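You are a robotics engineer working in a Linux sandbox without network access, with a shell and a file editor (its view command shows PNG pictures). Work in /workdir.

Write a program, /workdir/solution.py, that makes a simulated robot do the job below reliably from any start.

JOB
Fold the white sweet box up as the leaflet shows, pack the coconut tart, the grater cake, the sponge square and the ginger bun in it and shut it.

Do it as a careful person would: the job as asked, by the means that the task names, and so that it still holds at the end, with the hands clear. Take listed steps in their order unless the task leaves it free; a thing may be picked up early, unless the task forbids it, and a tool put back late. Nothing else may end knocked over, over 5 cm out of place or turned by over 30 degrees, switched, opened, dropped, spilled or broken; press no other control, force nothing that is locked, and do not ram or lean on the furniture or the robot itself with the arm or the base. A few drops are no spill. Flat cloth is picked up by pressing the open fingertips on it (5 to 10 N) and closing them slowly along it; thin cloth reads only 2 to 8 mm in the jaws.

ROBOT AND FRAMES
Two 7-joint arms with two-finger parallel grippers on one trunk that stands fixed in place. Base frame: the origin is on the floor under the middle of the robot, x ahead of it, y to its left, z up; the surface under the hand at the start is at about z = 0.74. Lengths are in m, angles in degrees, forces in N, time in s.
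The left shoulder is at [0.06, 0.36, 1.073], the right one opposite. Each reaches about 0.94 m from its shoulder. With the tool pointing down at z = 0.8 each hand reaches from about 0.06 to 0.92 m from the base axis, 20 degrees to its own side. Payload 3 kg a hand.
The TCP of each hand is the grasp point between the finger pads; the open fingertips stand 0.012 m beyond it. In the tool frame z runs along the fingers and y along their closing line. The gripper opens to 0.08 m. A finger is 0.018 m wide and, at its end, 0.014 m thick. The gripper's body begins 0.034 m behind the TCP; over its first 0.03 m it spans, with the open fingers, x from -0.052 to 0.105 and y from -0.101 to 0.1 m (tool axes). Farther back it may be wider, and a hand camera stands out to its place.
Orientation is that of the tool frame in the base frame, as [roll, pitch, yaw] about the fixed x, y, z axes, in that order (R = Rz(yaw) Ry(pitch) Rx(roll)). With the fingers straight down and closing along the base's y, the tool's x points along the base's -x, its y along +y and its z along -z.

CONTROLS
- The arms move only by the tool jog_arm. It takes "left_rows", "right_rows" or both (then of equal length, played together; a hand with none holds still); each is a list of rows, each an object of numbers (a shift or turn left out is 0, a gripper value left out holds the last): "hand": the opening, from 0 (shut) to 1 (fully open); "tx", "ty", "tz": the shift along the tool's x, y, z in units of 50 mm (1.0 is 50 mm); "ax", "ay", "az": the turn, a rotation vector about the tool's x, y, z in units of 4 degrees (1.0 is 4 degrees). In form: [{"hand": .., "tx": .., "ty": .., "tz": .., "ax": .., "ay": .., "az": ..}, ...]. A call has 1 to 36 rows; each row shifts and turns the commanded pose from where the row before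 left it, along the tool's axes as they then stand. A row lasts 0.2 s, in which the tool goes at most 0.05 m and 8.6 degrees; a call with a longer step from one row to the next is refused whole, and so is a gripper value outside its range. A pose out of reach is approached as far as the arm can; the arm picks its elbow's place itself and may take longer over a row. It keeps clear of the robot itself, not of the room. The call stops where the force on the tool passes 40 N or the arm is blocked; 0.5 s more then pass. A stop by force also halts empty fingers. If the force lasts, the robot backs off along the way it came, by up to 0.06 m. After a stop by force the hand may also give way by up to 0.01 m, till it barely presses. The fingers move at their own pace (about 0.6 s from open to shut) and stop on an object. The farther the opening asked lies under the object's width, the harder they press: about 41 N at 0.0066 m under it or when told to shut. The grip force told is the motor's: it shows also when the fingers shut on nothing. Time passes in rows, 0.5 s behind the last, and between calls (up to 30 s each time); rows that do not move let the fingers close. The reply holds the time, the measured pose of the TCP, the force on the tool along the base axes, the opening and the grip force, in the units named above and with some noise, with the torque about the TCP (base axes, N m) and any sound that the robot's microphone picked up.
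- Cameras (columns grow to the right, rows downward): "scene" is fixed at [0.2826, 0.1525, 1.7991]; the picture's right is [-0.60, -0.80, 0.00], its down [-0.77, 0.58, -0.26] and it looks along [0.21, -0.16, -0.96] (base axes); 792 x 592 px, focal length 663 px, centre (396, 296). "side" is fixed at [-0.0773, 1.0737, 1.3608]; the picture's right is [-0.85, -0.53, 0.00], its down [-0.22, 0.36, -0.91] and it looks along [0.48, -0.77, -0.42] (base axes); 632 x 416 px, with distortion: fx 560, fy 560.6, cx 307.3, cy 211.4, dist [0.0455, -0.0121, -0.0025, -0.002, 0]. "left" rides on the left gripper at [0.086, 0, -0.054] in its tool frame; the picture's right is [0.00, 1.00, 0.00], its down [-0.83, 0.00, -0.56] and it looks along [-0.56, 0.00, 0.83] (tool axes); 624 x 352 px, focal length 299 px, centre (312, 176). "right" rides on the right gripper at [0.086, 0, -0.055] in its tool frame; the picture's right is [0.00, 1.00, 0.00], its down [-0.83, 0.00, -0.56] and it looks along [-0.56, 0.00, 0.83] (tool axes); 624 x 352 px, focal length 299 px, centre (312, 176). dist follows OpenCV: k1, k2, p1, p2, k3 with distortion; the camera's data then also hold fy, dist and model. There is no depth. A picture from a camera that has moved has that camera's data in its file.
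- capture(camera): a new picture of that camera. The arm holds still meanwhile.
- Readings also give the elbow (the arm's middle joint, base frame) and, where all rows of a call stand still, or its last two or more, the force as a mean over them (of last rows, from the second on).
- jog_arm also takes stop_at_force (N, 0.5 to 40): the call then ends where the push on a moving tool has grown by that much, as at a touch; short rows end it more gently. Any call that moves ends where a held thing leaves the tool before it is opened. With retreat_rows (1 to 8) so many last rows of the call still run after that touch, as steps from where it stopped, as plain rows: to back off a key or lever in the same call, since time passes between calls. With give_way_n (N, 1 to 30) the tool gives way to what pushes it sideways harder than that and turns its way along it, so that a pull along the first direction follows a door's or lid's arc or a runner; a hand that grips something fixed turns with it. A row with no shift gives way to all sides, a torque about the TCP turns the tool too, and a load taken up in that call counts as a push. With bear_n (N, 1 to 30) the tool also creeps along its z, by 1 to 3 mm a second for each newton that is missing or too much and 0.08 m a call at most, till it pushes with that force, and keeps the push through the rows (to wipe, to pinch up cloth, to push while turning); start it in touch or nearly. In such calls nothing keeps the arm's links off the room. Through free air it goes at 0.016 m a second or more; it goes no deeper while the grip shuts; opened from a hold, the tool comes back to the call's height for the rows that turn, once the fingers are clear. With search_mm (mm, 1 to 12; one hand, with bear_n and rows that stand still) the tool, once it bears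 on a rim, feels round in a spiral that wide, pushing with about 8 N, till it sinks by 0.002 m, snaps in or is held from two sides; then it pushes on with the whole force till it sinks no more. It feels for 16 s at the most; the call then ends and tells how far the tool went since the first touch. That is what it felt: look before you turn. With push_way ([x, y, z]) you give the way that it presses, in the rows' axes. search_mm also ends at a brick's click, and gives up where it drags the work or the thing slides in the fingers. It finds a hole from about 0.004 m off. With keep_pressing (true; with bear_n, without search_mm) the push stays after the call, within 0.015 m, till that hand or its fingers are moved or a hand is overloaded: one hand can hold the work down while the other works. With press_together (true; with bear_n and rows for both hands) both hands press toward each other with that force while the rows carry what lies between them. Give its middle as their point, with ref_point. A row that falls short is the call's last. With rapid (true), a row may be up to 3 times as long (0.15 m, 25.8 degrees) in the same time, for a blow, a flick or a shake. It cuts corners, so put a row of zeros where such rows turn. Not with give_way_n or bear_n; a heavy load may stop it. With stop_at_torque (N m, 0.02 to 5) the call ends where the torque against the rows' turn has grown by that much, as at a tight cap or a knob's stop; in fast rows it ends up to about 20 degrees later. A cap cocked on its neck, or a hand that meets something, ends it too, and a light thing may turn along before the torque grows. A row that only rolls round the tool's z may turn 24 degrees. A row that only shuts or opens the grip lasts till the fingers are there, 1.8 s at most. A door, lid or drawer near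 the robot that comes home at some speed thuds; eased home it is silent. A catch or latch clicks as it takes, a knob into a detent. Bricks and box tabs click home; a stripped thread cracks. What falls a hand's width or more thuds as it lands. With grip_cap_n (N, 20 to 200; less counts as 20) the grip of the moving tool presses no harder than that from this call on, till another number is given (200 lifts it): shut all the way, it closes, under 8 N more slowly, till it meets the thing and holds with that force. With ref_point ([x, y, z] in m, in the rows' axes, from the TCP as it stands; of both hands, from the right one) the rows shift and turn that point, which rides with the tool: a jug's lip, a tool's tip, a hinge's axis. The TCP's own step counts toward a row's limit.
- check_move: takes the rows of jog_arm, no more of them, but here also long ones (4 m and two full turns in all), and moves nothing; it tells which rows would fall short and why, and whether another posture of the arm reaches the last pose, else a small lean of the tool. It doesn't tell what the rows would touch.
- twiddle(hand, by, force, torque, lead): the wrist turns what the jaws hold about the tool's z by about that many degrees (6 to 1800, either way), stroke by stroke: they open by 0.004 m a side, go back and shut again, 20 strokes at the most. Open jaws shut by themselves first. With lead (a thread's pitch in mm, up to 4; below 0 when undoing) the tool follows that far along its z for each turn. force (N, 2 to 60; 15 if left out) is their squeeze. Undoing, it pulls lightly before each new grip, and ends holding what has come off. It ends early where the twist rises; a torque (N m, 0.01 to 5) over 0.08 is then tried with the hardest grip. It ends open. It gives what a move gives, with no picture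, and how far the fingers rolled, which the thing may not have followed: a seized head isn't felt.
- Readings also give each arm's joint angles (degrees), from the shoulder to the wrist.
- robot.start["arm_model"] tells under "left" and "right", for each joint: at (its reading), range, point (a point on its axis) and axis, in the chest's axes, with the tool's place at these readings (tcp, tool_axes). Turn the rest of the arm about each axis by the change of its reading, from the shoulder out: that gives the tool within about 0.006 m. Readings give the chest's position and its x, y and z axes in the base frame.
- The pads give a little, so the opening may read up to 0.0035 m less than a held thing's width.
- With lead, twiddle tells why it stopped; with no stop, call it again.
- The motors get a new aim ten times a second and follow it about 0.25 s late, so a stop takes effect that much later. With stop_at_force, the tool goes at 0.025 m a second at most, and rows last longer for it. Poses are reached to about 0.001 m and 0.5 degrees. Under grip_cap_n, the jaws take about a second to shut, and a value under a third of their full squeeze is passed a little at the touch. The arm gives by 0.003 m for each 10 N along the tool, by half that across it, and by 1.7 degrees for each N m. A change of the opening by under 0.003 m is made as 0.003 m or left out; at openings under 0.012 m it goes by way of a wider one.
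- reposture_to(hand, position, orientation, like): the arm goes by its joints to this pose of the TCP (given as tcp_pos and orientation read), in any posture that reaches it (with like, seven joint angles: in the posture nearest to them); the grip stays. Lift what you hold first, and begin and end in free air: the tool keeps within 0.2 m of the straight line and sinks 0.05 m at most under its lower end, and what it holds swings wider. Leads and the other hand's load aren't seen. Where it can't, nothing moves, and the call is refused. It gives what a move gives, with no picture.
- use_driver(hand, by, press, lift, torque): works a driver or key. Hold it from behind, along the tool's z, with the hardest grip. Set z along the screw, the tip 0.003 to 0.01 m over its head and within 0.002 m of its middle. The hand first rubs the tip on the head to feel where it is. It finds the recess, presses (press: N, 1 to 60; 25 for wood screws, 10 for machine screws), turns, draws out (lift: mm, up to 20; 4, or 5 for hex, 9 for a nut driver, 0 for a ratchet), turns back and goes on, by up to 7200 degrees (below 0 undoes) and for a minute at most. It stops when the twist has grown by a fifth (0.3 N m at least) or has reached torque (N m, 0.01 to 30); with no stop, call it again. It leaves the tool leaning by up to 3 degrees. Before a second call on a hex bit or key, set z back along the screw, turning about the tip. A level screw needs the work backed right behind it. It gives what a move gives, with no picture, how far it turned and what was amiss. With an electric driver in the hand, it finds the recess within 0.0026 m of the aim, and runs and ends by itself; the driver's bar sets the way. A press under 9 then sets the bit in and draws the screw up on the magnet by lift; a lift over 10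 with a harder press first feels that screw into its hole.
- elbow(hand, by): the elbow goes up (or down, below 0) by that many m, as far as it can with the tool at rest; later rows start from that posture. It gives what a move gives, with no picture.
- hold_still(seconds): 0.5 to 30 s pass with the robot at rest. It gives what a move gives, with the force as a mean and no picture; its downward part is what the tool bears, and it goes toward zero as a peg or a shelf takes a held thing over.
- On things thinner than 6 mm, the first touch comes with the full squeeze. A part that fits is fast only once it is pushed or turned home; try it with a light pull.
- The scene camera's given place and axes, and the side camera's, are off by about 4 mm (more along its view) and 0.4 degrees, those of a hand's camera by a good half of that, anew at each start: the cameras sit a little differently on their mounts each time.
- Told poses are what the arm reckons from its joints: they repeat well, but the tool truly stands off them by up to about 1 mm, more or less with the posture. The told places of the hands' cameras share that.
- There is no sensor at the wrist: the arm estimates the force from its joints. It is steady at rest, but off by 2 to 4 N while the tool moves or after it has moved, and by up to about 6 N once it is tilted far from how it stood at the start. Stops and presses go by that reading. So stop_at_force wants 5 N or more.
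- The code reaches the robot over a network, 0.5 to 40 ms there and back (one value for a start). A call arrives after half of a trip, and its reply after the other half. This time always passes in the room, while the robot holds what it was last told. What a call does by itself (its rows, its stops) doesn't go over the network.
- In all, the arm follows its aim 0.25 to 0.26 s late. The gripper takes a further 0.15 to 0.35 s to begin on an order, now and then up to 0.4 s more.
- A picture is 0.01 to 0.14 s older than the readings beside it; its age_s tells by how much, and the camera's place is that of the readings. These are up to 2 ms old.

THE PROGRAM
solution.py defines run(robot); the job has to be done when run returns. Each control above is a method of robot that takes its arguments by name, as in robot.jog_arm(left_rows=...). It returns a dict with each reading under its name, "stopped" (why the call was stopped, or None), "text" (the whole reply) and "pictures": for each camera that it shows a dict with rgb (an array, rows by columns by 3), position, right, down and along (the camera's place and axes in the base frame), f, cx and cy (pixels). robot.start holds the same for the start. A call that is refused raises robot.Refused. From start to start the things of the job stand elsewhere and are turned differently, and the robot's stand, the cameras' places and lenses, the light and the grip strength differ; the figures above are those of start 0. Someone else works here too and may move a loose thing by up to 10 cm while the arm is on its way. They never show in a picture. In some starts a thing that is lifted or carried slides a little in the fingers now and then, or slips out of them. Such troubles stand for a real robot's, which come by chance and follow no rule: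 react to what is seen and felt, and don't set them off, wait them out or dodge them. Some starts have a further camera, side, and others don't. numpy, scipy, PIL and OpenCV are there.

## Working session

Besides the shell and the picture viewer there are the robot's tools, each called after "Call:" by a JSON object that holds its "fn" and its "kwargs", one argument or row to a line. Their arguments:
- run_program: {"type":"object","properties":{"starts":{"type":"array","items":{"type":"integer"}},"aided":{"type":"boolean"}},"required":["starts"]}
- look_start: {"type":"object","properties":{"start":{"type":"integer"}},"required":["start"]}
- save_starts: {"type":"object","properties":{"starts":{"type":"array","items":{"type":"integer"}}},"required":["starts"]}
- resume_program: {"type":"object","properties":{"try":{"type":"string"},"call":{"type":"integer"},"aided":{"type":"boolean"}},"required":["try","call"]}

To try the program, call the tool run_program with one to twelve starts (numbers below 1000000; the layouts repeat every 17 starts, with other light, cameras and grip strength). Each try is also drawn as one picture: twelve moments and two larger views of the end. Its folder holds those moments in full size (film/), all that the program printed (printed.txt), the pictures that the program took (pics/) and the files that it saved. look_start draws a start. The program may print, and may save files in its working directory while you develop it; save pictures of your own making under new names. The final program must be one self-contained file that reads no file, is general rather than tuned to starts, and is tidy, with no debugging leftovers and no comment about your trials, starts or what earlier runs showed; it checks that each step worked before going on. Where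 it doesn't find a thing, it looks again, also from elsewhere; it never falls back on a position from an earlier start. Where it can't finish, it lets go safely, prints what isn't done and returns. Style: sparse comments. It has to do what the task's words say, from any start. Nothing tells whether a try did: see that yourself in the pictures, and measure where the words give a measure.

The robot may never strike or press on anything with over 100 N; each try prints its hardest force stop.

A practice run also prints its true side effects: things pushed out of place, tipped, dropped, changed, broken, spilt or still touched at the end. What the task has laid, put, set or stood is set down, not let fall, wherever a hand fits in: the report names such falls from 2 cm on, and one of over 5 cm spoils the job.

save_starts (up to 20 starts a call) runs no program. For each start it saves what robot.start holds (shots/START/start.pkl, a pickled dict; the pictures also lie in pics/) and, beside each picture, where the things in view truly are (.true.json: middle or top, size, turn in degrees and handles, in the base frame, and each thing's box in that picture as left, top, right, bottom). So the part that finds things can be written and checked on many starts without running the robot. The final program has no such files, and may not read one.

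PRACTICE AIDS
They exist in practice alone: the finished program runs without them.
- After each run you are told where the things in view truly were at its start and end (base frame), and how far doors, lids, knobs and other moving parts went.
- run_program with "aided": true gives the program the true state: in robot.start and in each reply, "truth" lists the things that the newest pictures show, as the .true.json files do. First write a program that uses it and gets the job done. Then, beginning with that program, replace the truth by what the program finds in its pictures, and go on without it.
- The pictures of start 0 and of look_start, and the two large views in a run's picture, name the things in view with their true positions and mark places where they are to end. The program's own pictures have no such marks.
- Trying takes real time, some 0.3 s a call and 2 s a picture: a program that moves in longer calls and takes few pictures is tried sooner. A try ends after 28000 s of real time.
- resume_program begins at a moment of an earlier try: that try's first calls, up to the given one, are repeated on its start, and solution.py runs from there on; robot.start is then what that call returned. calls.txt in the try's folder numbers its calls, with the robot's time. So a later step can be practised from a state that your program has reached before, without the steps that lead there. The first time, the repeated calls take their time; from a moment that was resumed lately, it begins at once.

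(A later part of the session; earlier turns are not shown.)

View /tmp/m0.png

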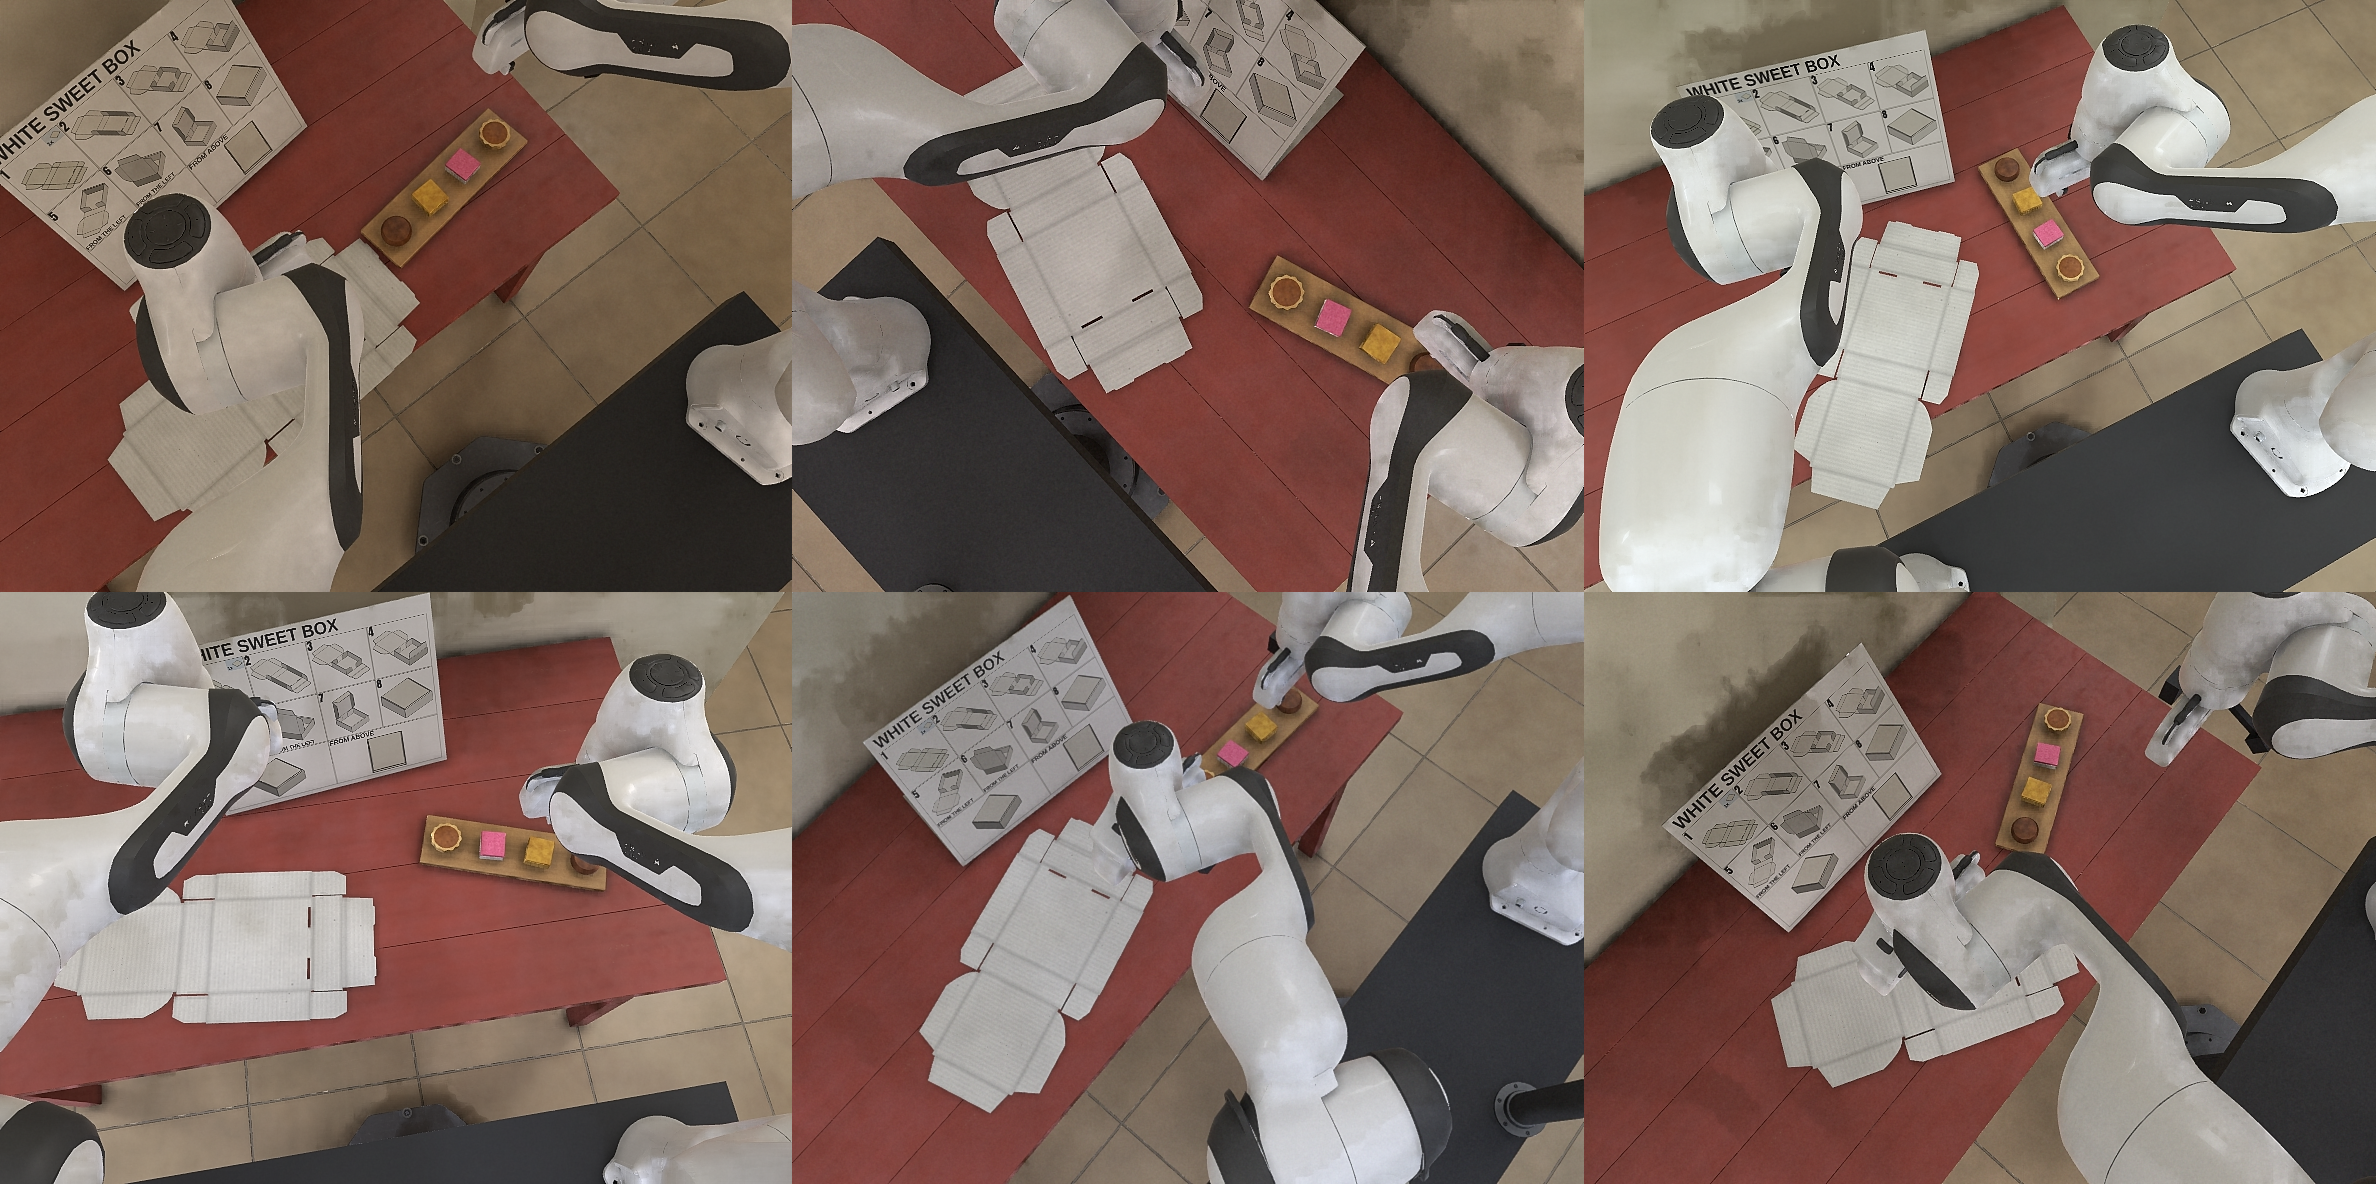

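View /tmp/m1.png

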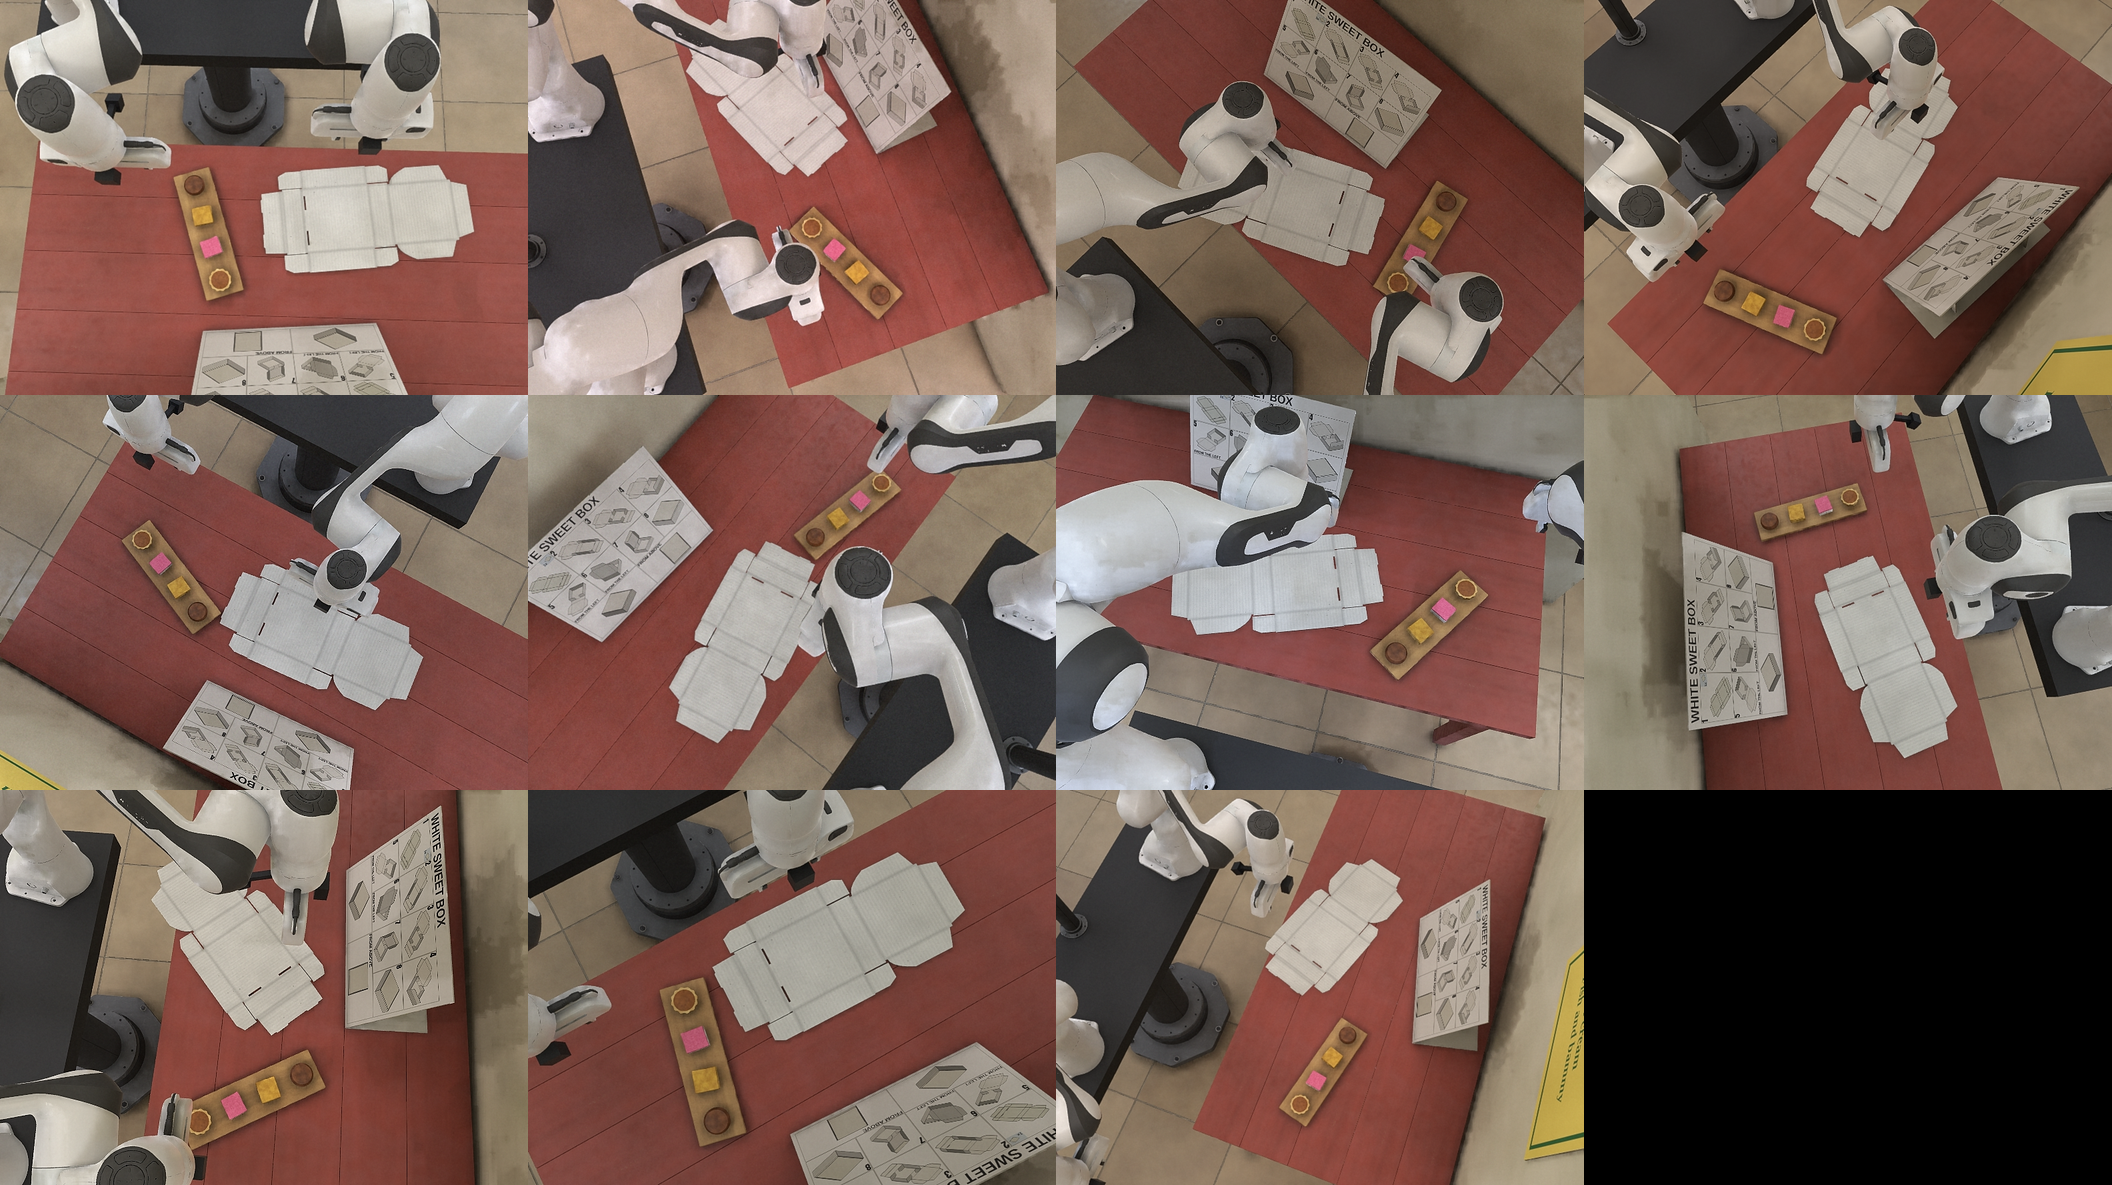

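```bash
mkdir -p /workdir/dev; cd /workdir; cat > dev/lib0.py <<'EOF'
import numpy as np, cv2, json, os
from scipy.spatial.transform import Rotation as Rot

def rpy(o): return Rot.from_euler('xyz', o, degrees=True).as_matrix()
def rot(axis, deg):
    a=np.array(axis,float); return Rot.from_rotvec(a/np.linalg.norm(a)*np.radians(deg)).as_matrix()
DOWN=np.diag([-1.,1,-1])

class Bot:
    def __init__(s, robot):
        s.r=robot; s.last=robot.start; s.truth={}
        s.note(robot.start)
    def note(s, rep):
        if 'left_tcp_pos' in rep: s.last=rep
        tr=rep.get('truth')
        if tr:
            th=tr['things'] if isinstance(tr,dict) and 'things' in tr else tr
            for t in th: s.truth[t['name']]=t
        return rep
    def pose(s,h): return np.array(s.last[h+'_tcp_pos']), rpy(s.last[h+'_orientation'])
    def rows(s,h,wps,n):
        p,R=s.pose(h); out=[]
        for (q,Q),k in zip(wps,n):
            q=np.array(q,float); rv=Rot.from_matrix(R.T@Q).as_rotvec()/k; d=(q-p)/k
            for i in range(k):
                t=R.T@d/0.05; a=np.degrees(rv)/4
                out.append(dict(tx=t[0],ty=t[1],tz=t[2],ax=a[0],ay=a[1],az=a[2]))
                R=R@Rot.from_rotvec(rv).as_matrix()
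            p=q
        return out
    def go(s,left=None,right=None,step=0.04,turn=7,lw=None,rw=None,**kw):
        tg={h:t for h,t in (('left',left),('right',right)) if t is not None}
        n=1
        for h,(q,Q) in tg.items():
            p,R=s.pose(h)
            n=max(n,int(np.ceil(np.linalg.norm(np.array(q)-p)/step)),int(np.ceil(np.degrees(Rot.from_matrix(R.T@Q).magnitude())/turn)))
        rows={h+'_rows':s.rows(h,[t],[n]) for h,t in tg.items()}
        for h,w in (('left',lw),('right',rw)):
            if w is not None:
                rows.setdefault(h+'_rows',[{} for _ in range(n)])
                for r in rows[h+'_rows']: r['hand']=w/0.08
        for i in range(0,n,36):
            rep=s.note(s.r.jog_arm(**{k:[{a:float(b) for a,b in r.items()} for r in v[i:i+36]] for k,v in rows.items()},**kw))
            if rep['stopped']: print('STOP',rep['stopped']); break
        return rep
    def cap(s,c): return s.note(s.r.capture(camera=c))['pictures'][c]
EOF
cat > dev/t1.py <<'EOF'
def run(robot):
    b=Bot(robot)
    print(os.getcwd(), os.listdir('.'), [x for x in dir(robot) if not x.startswith('_')])
    print(json.dumps(robot.start['truth'])[:600])
    L=b.truth['leaflet']; print(L)
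    c=np.array(L['centre']); yaw=L['yaw']+90
    Z=rot([0,0,1],yaw)
    n=Z@np.array([-0.81,0,0.585]); up=Z@np.array([0.585,0,0.81]); side=Z@np.array([0,1,0])
    R=Z@rot([0,1,0],-28)@DOWN
    for v in (0.065,-0.02,-0.09):
        for u in (0.11,-0.11):
            cam=c+n*0.16+up*v+side*u
            rep=b.go(left=(cam-R@np.array([0.086,0,-0.054]),R))
            b.cap('left')
    print(rep['text'], list(rep.keys()), list(rep['pictures'].keys()))
    B=b.truth['white sweet box']; c=np.array(B['centre']); Z=rot([0,0,1],B['yaw'])
    R=Z@rot([0,1,0],34)@DOWN
    for u in (-0.1,0.05,0.25):
        cam=c+Z@np.array([0.03,u,0.26])
        rep=b.go(left=(cam-R@np.array([0.086,0,-0.054]),R))
        b.cap('left')
    b.cap('scene'); b.cap('side')
    print(json.dumps(b.truth))
EOF
cat dev/lib0.py dev/t1.py > solution.py
```

```text
(no output)
```

Call:
{"fn": "run_program", "kwargs": {
  "starts": [3],
  "aided": true
}}

```text
start 3: the program ran to its end; ended at 18 s after 20 calls; force stops 0; side effects: none; picture: runs/002_start3/film.png
truly, at the start (base frame, m): white sweet box middle [0.5, 0.208, 0.741], turned -7.0 degrees; coconut tart middle [0.635, -0.133, 0.762], turned 162.0 degrees; white sweet box inside top [0.501, 0.21, 0.743], turned -7.0 degrees; grater cake middle [0.609, -0.211, 0.762], turned 166.0 degrees; sponge square middle [0.583, -0.288, 0.762], turned 157.0 degrees; ginger bun middle [0.557, -0.366, 0.762], turned 162.0 degrees; cooling board middle [0.596, -0.249, 0.746], turned 162.0 degrees; white sweet box right side middle [0.606, 0.195, 0.741], turned to 0.0 degrees (shut 90.0, open 0.0); white sweet box right back ear middle [0.62, 0.304, 0.741], turned to 0.0 degrees (shut 90.0, open 0.0); white sweet box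 right front ear middle [0.592, 0.083, 0.741], turned to -0.0 degrees (shut 90.0, open 0.0); leaflet middle [0.872, 0.054, 0.873], turned -83.0 degrees; white sweet box back wall middle [0.514, 0.318, 0.741], turned to -0.0 degrees (shut 90.0, open 0.0); white sweet box front wall middle [0.486, 0.098, 0.741], turned to -0.0 degrees (shut 90.0, open 0.0); white sweet box wall top middle [0.483, 0.07, 0.741], turned to -0.0 degrees (shut 90.0, open 0.0); white sweet box right lid wing middle [0.623, 0.415, 0.741], turned to 0.0 degrees (shut 90.0, open 0.0); white sweet box inner wall middle [0.48, 0.043, 0.741], turned to 0.0 degrees (shut 90.0, open 0.0)
truly, at the end (base frame, m): white sweet box middle [0.5, 0.208, 0.741], turned -7.0 degrees; coconut tart middle [0.635, -0.133, 0.762], turned 162.0 degrees; white sweet box inside top [0.501, 0.21, 0.743], turned -7.0 degrees; grater cake middle [0.609, -0.211, 0.762], turned 166.0 degrees; sponge square middle [0.583, -0.288, 0.762], turned 157.0 degrees; ginger bun middle [0.557, -0.366, 0.762], turned 162.0 degrees; white sweet box right lid wing middle [0.623, 0.415, 0.741], turned to 0.0 degrees (shut 90.0, open 0.0); white sweet box lid middle [0.528, 0.423, 0.741], turned to 0.0 degrees (shut 90.0, open 0.0); white sweet box lid flap middle [0.541, 0.524, 0.741], turned to 0.0 degrees (shut 90.0, open 0.0); white sweet box right back ear middle [0.62, 0.304, 0.741], turned to 0.0 degrees (shut 90.0, open 0.0); white sweet box back wall middle [0.514, 0.318, 0.741], turned to -0.0 degrees (shut 90.0, open 0.0); white sweet box left lid wing middle [0.433, 0.439, 0.741], turned to 0.0 degrees (shut 90.0, open 0.0); cooling board middle [0.596, -0.249, 0.746], turned 162.0 degrees; white sweet box left back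 ear middle [0.409, 0.331, 0.741], turned to 0.0 degrees (shut 90.0, open 0.0); white sweet box right side middle [0.606, 0.195, 0.741], turned to 0.0 degrees (shut 90.0, open 0.0); white sweet box left side middle [0.395, 0.221, 0.741], turned to 0.0 degrees (shut 90.0, open 0.0)
truly, parts that move: white sweet box right side turns from 90 (shut) to 0 (open) degrees: 0 at the start, 0 to 0 on the way, 0 at the end; white sweet box right back ear turns from 90 (shut) to 0 (open) degrees: 0 at the start, 0 to 0 on the way, 0 at the end; white sweet box right front ear turns from 90 (shut) to 0 (open) degrees: -0 at the start, -0 to -0 on the way, -0 at the end; white sweet box back wall turns from 90 (shut) to 0 (open) degrees: -0 at the start, -0 to -0 on the way, -0 at the end; white sweet box front wall turns from 90 (shut) to 0 (open) degrees: -0 at the start, -0 to -0 on the way, -0 at the end; white sweet box wall top turns from 90 (shut) to 0 (open) degrees: -0 at the start, -0 to -0 on the way, -0 at the end; white sweet box right lid wing turns from 90 (shut) to 0 (open) degrees: 0 at the start, 0 to 0 on the way, 0 at the end; white sweet box inner wall turns from 90 (shut) to 0 (open) degrees: 0 at the start, 0 to 0 on the way, 0 at the end
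: [0.99, -0.13, 0.0], "pivot": [0.511, 0.294, 0.741], "now": -0.0, "shut_open": [90.0, 0.0]}, "white sweet box front wall": {"name": "white sweet box front wall", "centre": [0.486, 0.098, 0.741], "moves": "turns", "axis": [-0.99, 0.13, 0.0], "pivot": [0.49, 0.122, 0.741], "now": -0.0, "shut_open": [90.0, 0.0]}, "white sweet box wall top": {"name": "white sweet box wall top", "centre": [0.483, 0.07, 0.741], "moves": "turns", "axis": [-0.99, 0.13, 0.0], "pivot": [0.483, 0.073, 0.741], "now": -0.0, "shut_open": [90.0, 0.0]}, "white sweet box right lid wing": {"name": "white sweet box right lid wing", "centre": [0.623, 0.415, 0.741], "handles": [[0.639, 0.424, 0.741]], "moves": "turns", "axis": [-0.13, -0.99, 0.0], "pivot": [0.604, 0.414, 0.741], "now": 0.0, "shut_open": [90.0, 0.0]}, "white sweet box inner wall": {"name": "white sweet box inner wall", "centre": [0.48, 0.043, 0.741], "handles": [[0.478, 0.027, 0.741]], "moves": "turns", "axis": [-0.99, 0.13, 0.0], "pivot": [0.483, 0.067, 0.741], "now": 0.0, "shut_open": [90.0, 0.0]}, "white sweet box left front ear": {"name": "white sweet box left front ear", "centre": [0.381, 0.11, 0.741], "handles": [[0.388, 0.086, 0.741]], "moves": "turns", "axis": [-0.99, 0.13, 0.0], "pivot": [0.384, 0.139, 0.741], "now": -0.0, "shut_open": [90.0, 0.0]}, "white sweet box left side": {"name": "white sweet box left side", "centre": [0.395, 0.221, 0.741], "moves": "turns", "axis": [0.13, 0.99, 0.0], "pivot": [0.42, 0.218, 0.741], "now": 0.0, "shut_open": [90.0, 0.0]}, "white sweet box lid": {"name": "white sweet box lid", "centre": [0.528, 0.423, 0.741], "moves": "turns", "axis": [0.99, -0.13, 0.0], "pivot": [0.518, 0.342, 0.741], "now": 0.0, "shut_open": [90.0, 0.0]}, "white sweet box left back ear": {"name": "white sweet box left back ear",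 "centre": [0.409, 0.331, 0.741], "handles": [[0.422, 0.351, 0.741]], "moves": "turns", "axis": [0.99, -0.13, 0.0], "pivot": [0.405, 0.304, 0.741], "now": 0.0, "shut_open": [90.0, 0.0]}, "white sweet box lid flap": {"name": "white sweet box lid flap", "centre": [0.541, 0.524, 0.741], "handles": [[0.542, 0.537, 0.741]], "moves": "turns", "axis": [0.99, -0.13, 0.0], "pivot": [0.538, 0.504, 0.741], "now": 0.0, "shut_open": [90.0, 0.0]}, "white sweet box left lid wing": {"name": "white sweet box left lid wing", "centre": [0.433, 0.439, 0.741], "handles": [[0.42, 0.452, 0.741]], "moves": "turns", "axis": [0.13, 0.99, 0.0], "pivot": [0.451, 0.433, 0.741], "now": 0.0, "shut_open": [90.0, 0.0]}}
```

```bash
cd /workdir; ls runs/002_start3 runs/002_start3/*/; head -c 2500 runs/002_start3/printed.txt; cat runs/002_start3/calls.txt | cut -c1-200
```

```text
runs/002_start3:
calls.txt
film
film.png
pics
printed.txt
solution.py

runs/002_start3/film/:
00_0s.png
01_0s.png
02_6s.png
03_6s.png
04_12s.png
05_12s.png
06_18s.png
07_18s.png
08_18s.png
09_18s.png
10_18s.png
11_18s.png

runs/002_start3/pics/:
000_left.json
000_left.png
000_right.json
000_right.png
000_scene.json
000_scene.png
000_side.json
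000_side.png
002_left.json
002_left.png
004_left.json
004_left.png
007_left.json
007_left.png
009_left.json
009_left.png
011_left.json
011_left.png
014_left.json
014_left.png
016_left.json
016_left.png
018_left.json
018_left.png
021_left.json
021_left.png
022_scene.json
022_scene.png
023_side.json
023_side.png
/workdir/runs/002_start3 ['.link', 'solution.py', 'printed.txt', 'pics'] ['Refused', 'start']
[{"name": "white sweet box", "centre": [0.5, 0.208, 0.741], "size": [0.163, 0.173, 0.003], "yaw": -7.0, "tilt": 0, "foot_top_z": [0.74, 0.743]}, {"name": "coconut tart", "centre": [0.635, -0.133, 0.762], "size": [0.052, 0.052, 0.02], "yaw": 162.0, "tilt": 0, "foot_top_z": [0.752, 0.772]}, {"name": "white sweet box inside", "top": [0.501, 0.21, 0.743], "size": [0.136, 0.136], "yaw": -7.0}, {"name": "grater cake", "centre": [0.609, -0.211, 0.762], "size": [0.046, 0.042, 0.02], "yaw": 166.0, "tilt": 0, "foot_top_z": [0.752, 0.772]}, {"name": "sponge square", "centre": [0.583, -0.288, 0.762], "siz
{'name': 'leaflet', 'centre': [0.872, 0.054, 0.873], 'size': [0.42, 0.193, 0.265], 'yaw': -83.0, 'tilt': 0, 'foot_top_z': [0.74, 1.005]}
t: 11.9
left_tcp_pos: [0.8062, -0.0642, 0.8863]
left_orientation: [179.8, 27.8, -172.7]
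left_ft_force: [3.3, 0.5, -0.5]
left_ft_torque: [0.09, 0.31, 0.0]
left_width: 0.0799
left_grip_force: 0.1
left_joint angles: [36.4, 64.5, -8.4, 51.6, -15.3, 44.1, 50.6]
left_elbow: [0.3253, 0.18, 1.1361]
right_tcp_pos: [0.5362, -0.2929, 1.0096]
right_orientation: [-180.0, 0.0, -180.0]
right_ft_force: [1.1, 0.8, 1.1]
right_ft_torque: [-0.13, 0.15, -0.06]
right_width: 0.0799
right_grip_force: 0.0
right_joint angles: [5.0, -6.9, 3.0, 136.3, 0.5, 50.6, 7.7]
right_elbow: [0.1031, -0.3519, 1.3969]
left joints allow a turn about the tool's z of: [270.0, -80.0]
chest position: [-0.0, 0.0001, 1.073]
chest axes: [[1.0, 0.0, 0.0], [0.0, 1.0, -0.0001], [0.0, 0.0001, 1.0]] ['stopped', 'text', 't', 'left_tcp_pos', 'left_orientation', 'left_ft_force', 'left_ft_torque', 'left_width', 'left_grip_force', 'left_joint angles', 'left_elbow', 'right_tcp_pos', 'right_orientation', 'right_ft_force', 'right_ft_torque', 'right_width', 'right_grip_force', 'right_joint angles', 'right_elbow', "left joints allow a turn about the tool's z of", 'chest position', 'chest axes', 'truth', 'pictures'] []
{"white sweet box": {"name": "white sweet box", "centre": [0.5, 0.208, 0.741], "size": [0.163, 0.173, 0.003], "yaw": -7.0, "tilt": 0, "foot_top_z": [0.74, 0.743]}, "coconut tart": {"name": "coconut tart", "centre": [0.635, -0.133, 0.762], "size": [0.052, 0.052, 0.02], "yaw": 162.0, "tilt": 0, "foot_top_z": [0.752, 0.772]}, "white sweet box inside": {"name": "white sweet box inside", "top": [0.501, 0.21, 0.743], "size": [0.136, 0.136], "yaw": -7.0}, "grater cake": {"name": "grater cake", "c1 1.9 s jog_arm
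2 1.9 s capture
3 3.6 s jog_arm
4 3.6 s capture
5 6.0 s jog_arm
6 6.0 s capture
7 8.0 s jog_arm
8 8.0 s capture
9 10.2 s jog_arm
10 10.2 s capture
11 11.9 s jog_arm
12 11.9 s capture
13 15.2 s jog_arm
14 15.2 s capture
15 16.5 s jog_arm
16 16.5 s capture
17 18.2 s jog_arm
18 18.2 s capture
19 18.3 s capture
20 18.3 s capture
```

```bash
cd /workdir; cat > dev/mont.py <<'EOF'
import sys
from PIL import Image
def mont(files,out,cols=2,scale=1.0,rot=0):
    ims=[Image.open(f).convert('RGB').rotate(rot) for f in files]
    ims=[i.resize((int(i.width*scale),int(i.height*scale)),Image.LANCZOS) for i in ims]
    w=max(i.width for i in ims);h=max(i.height for i in ims)
    W=Image.new('RGB',(w*cols,h*((len(ims)+cols-1)//cols)))
    for j,i in enumerate(ims): W.paste(i,((j%cols)*w,(j//cols)*h))
    W.save(out)
if __name__=='__main__':
    mont(sys.argv[5:],sys.argv[1],int(sys.argv[2]),float(sys.argv[3]),int(sys.argv[4]))
EOF
P=runs/002_start3/pics; python3 dev/mont.py /tmp/a.png 2 1.5 180 $P/002_left.png $P/004_left.png $P/007_left.png $P/009_left.png $P/011_left.png $P/014_left.png
```

```text
(no output)
```

View /tmp/a.png

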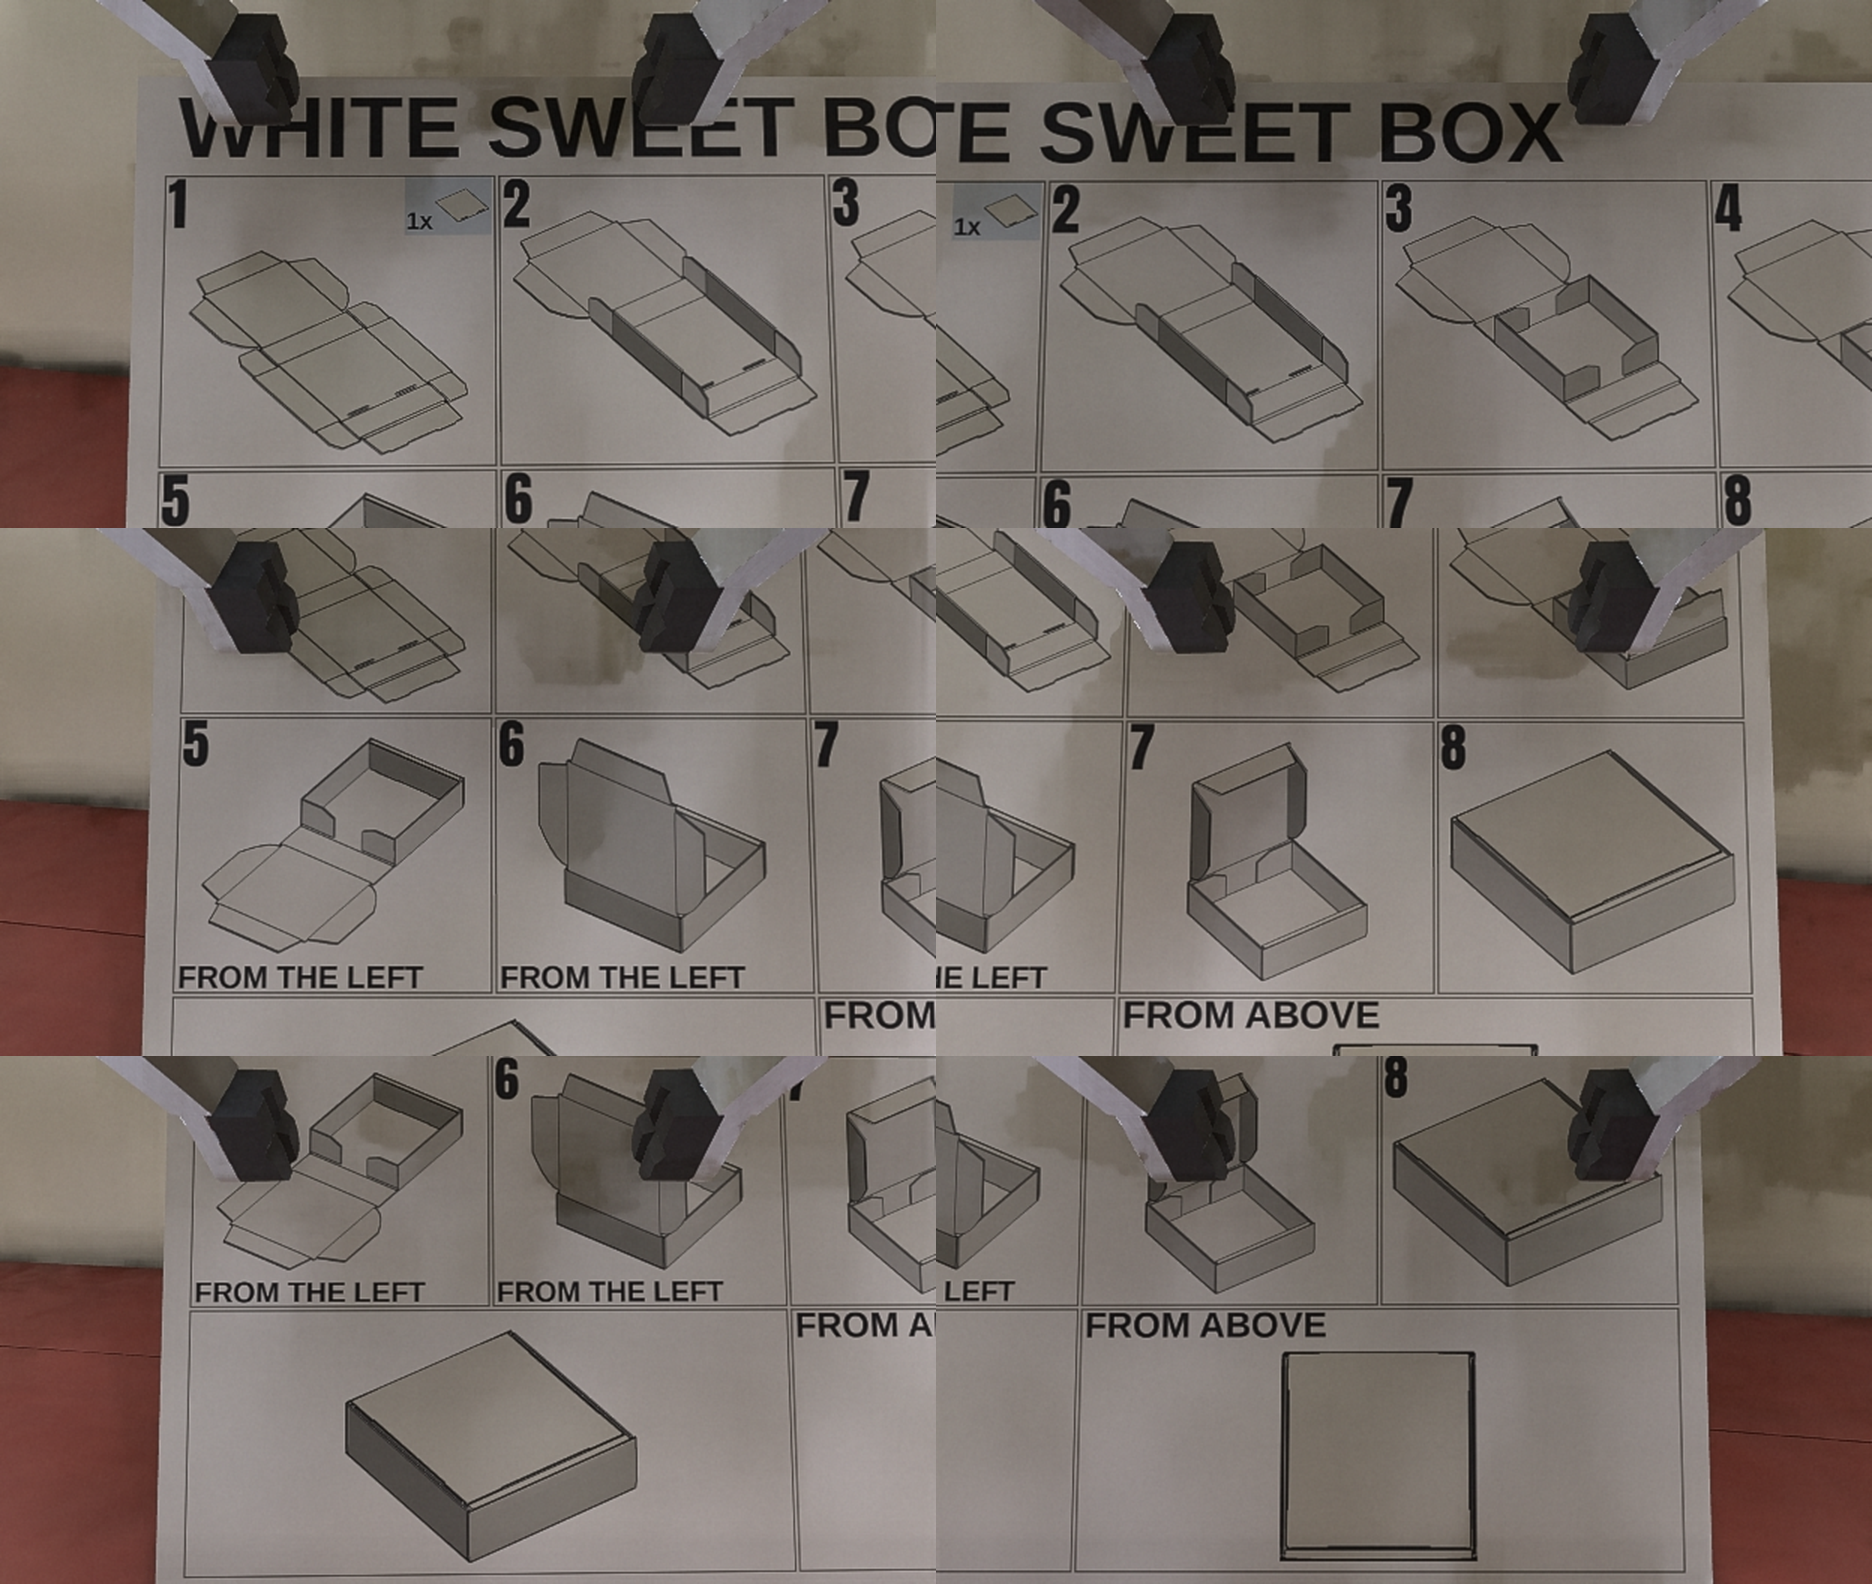

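```bash
cd /workdir; cat > dev/rect.py <<'EOF'
import numpy as np, cv2, json, sys
def load(path):
    c=json.load(open(path.replace('.png','.json'))); c={k:(np.array(v) if isinstance(v,list) else v) for k,v in c.items()}
    c['rgb']=cv2.imread(path)[:,:,::-1].copy(); return c
def proj(c,P):
    d=P-c['position']; z=d@c['along']; x=d@c['right']/z; y=d@c['down']/z
    if 'dist' in c:
        k1,k2,p1,p2,k3=c['dist']; r=x*x+y*y; g=1+k1*r+k2*r*r+k3*r**3
        x,y=x*g+2*p1*x*y+p2*(r+2*x*x),y*g+p1*(r+2*y*y)+2*p2*x*y
    return np.stack([c['f']*x+c['cx'],c.get('fy',c['f'])*y+c['cy']],-1)
def rect(c,o,yaw,ur,vr,res,z=0.743):
    u=np.arange(ur[0],ur[1],res); v=np.arange(vr[0],vr[1],res)
    V,U=np.meshgrid(v,u); a=np.radians(yaw)
    P=np.stack([o[0]+U*np.cos(a)-V*np.sin(a),o[1]+U*np.sin(a)+V*np.cos(a),U*0+z],-1)
    m=(proj(c,P)-0.5).astype(np.float32)
    return cv2.remap(c['rgb'],m[...,0],m[...,1],cv2.INTER_CUBIC)
EOF
python3 - <<'EOF'
import sys; sys.path.insert(0,'/workdir/dev')
from rect import *
P='/workdir/runs/002_start3/pics/'
out=[]
for f in ('016','021'):
    c=load(P+f+'_left.png')
    im=rect(c,[0.5002,0.208],-7.3,(-0.15,0.15),(-0.21,0.37),0.0004)
    for v in np.arange(-0.2,0.37,0.02):
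        x=int(round((v+0.21)/0.0004)); cv2.line(im,(x,0),(x,15),(255,255,0)); cv2.putText(im,str(int(round(v*1000))),(x-12,28),0,0.4,(255,255,0))
    for u in np.arange(-0.14,0.15,0.02):
        y=int(round((u+0.15)/0.0004)); cv2.line(im,(0,y),(15,y),(255,255,0)); cv2.putText(im,str(int(round(u*1000))),(18,y+4),0,0.4,(255,255,0))
    out.append(im)
cv2.imwrite('/tmp/a.png',np.vstack(out)[:,:,::-1])
EOF
```

```text
(no output)
```

View /tmp/a.png

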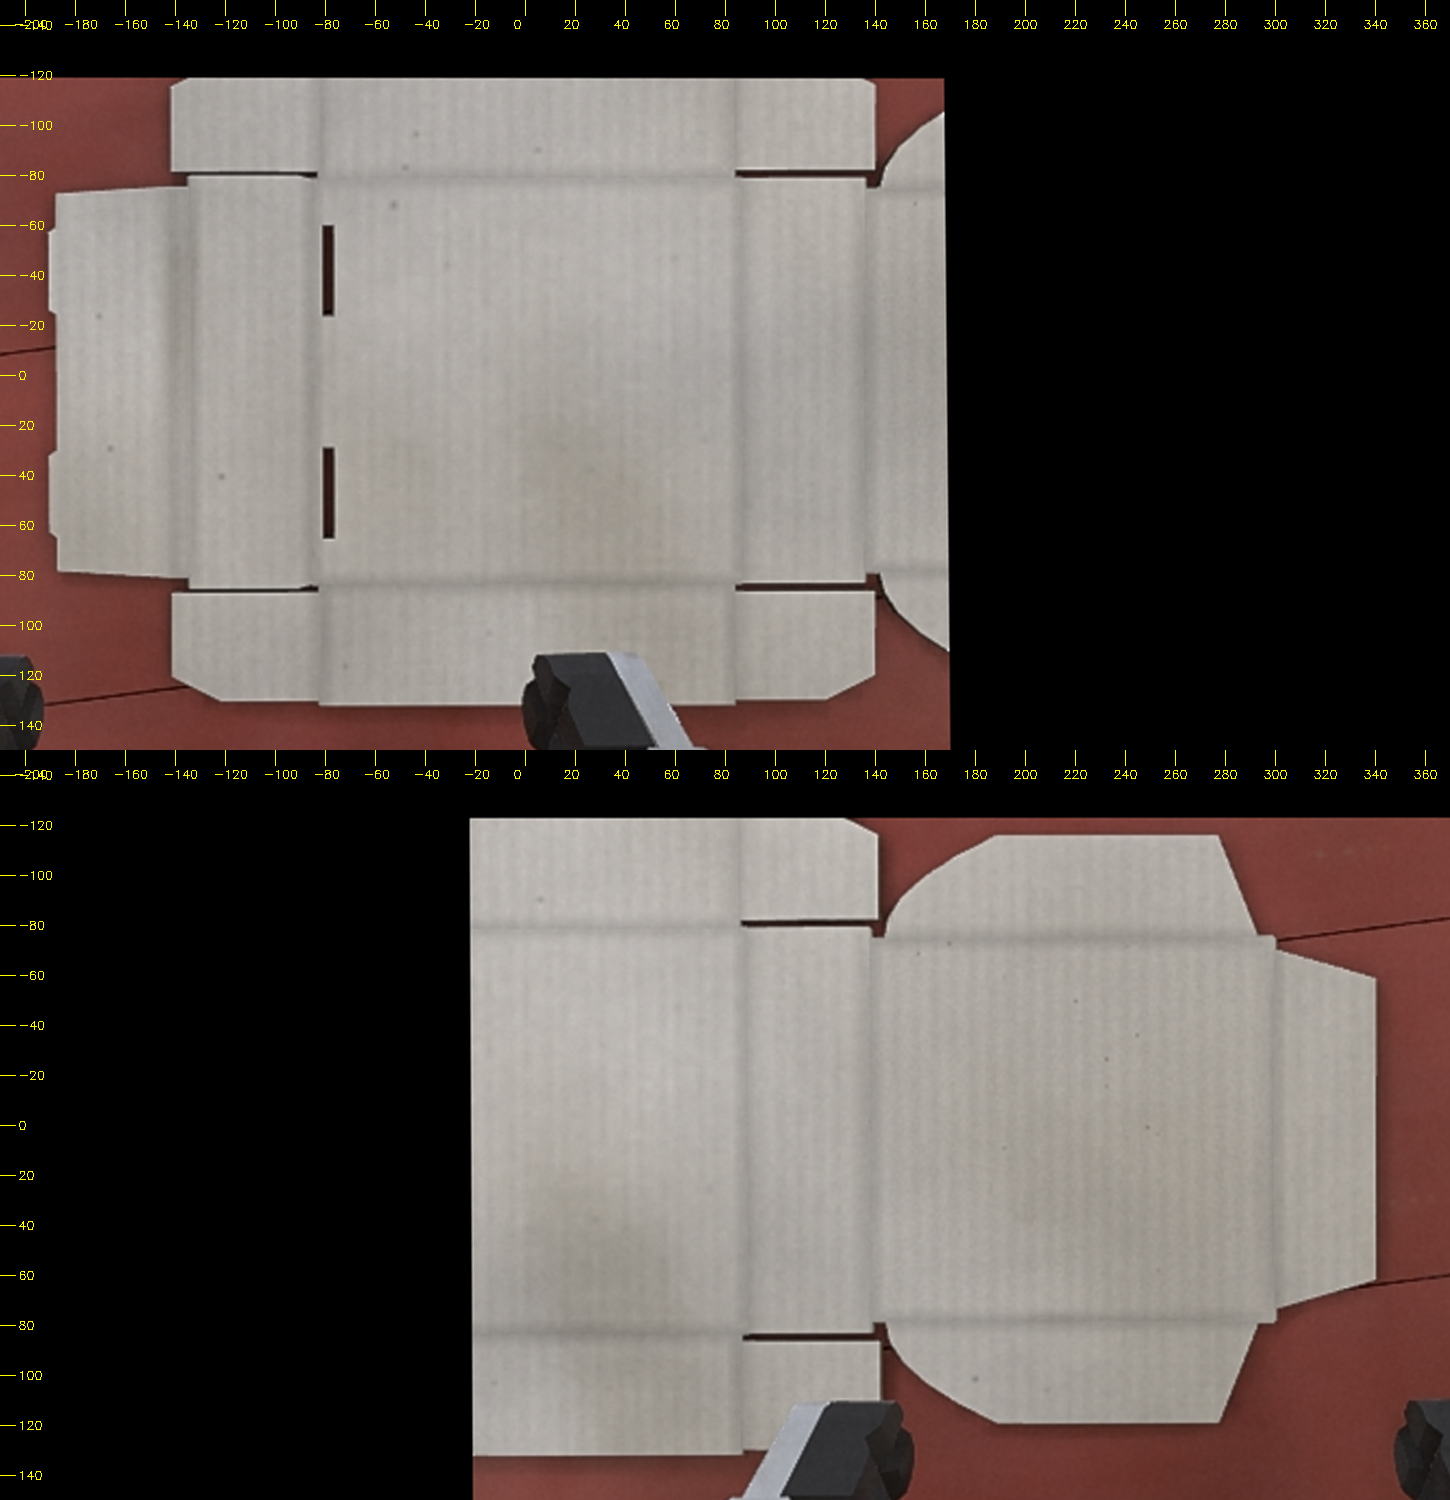

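```bash
cd /workdir; cat > dev/t2.py <<'EOF'
def run(robot):
    b=Bot(robot)
    RL=rot([0,1,0],0)@DOWN
    # right camera looks along +y, level
    Rr=rot([0,0,1],90)@rot([0,1,0],-56)@DOWN
    cam=np.array([0.5,-0.09,1.0])
    b.go(left=([0.5,0.2,0.98],RL),right=([0.5,-0.25,1.0],rot([0,0,1],90)@DOWN))
    b.go(right=(cam-Rr@np.array([0.086,0,-0.055]),Rr))
    b.cap('right')
    for yaw,w,y in ((-90,0.08,0.2),(-90,0.0,0.2),(-45,0.0,0.2),(-135,0,0.2)):
        rep=b.go(left=([0.5,y,0.98],rot([0,0,1],yaw)@DOWN),lw=w); b.go(lw=w)
        b.cap('right'); print(b.pose('left'))
    b.cap('side')
    for yaw,w,y in ((-90,0.02,0.12),(0,0.02,0.16)):
        rep=b.go(left=([0.5,y,1.0],rot([0,0,1],yaw)@DOWN),lw=w); b.go(lw=w)
        b.cap('right'); print(b.pose('left'))
EOF
cat dev/lib0.py dev/t2.py > solution.py
```

```text
(no output)
```

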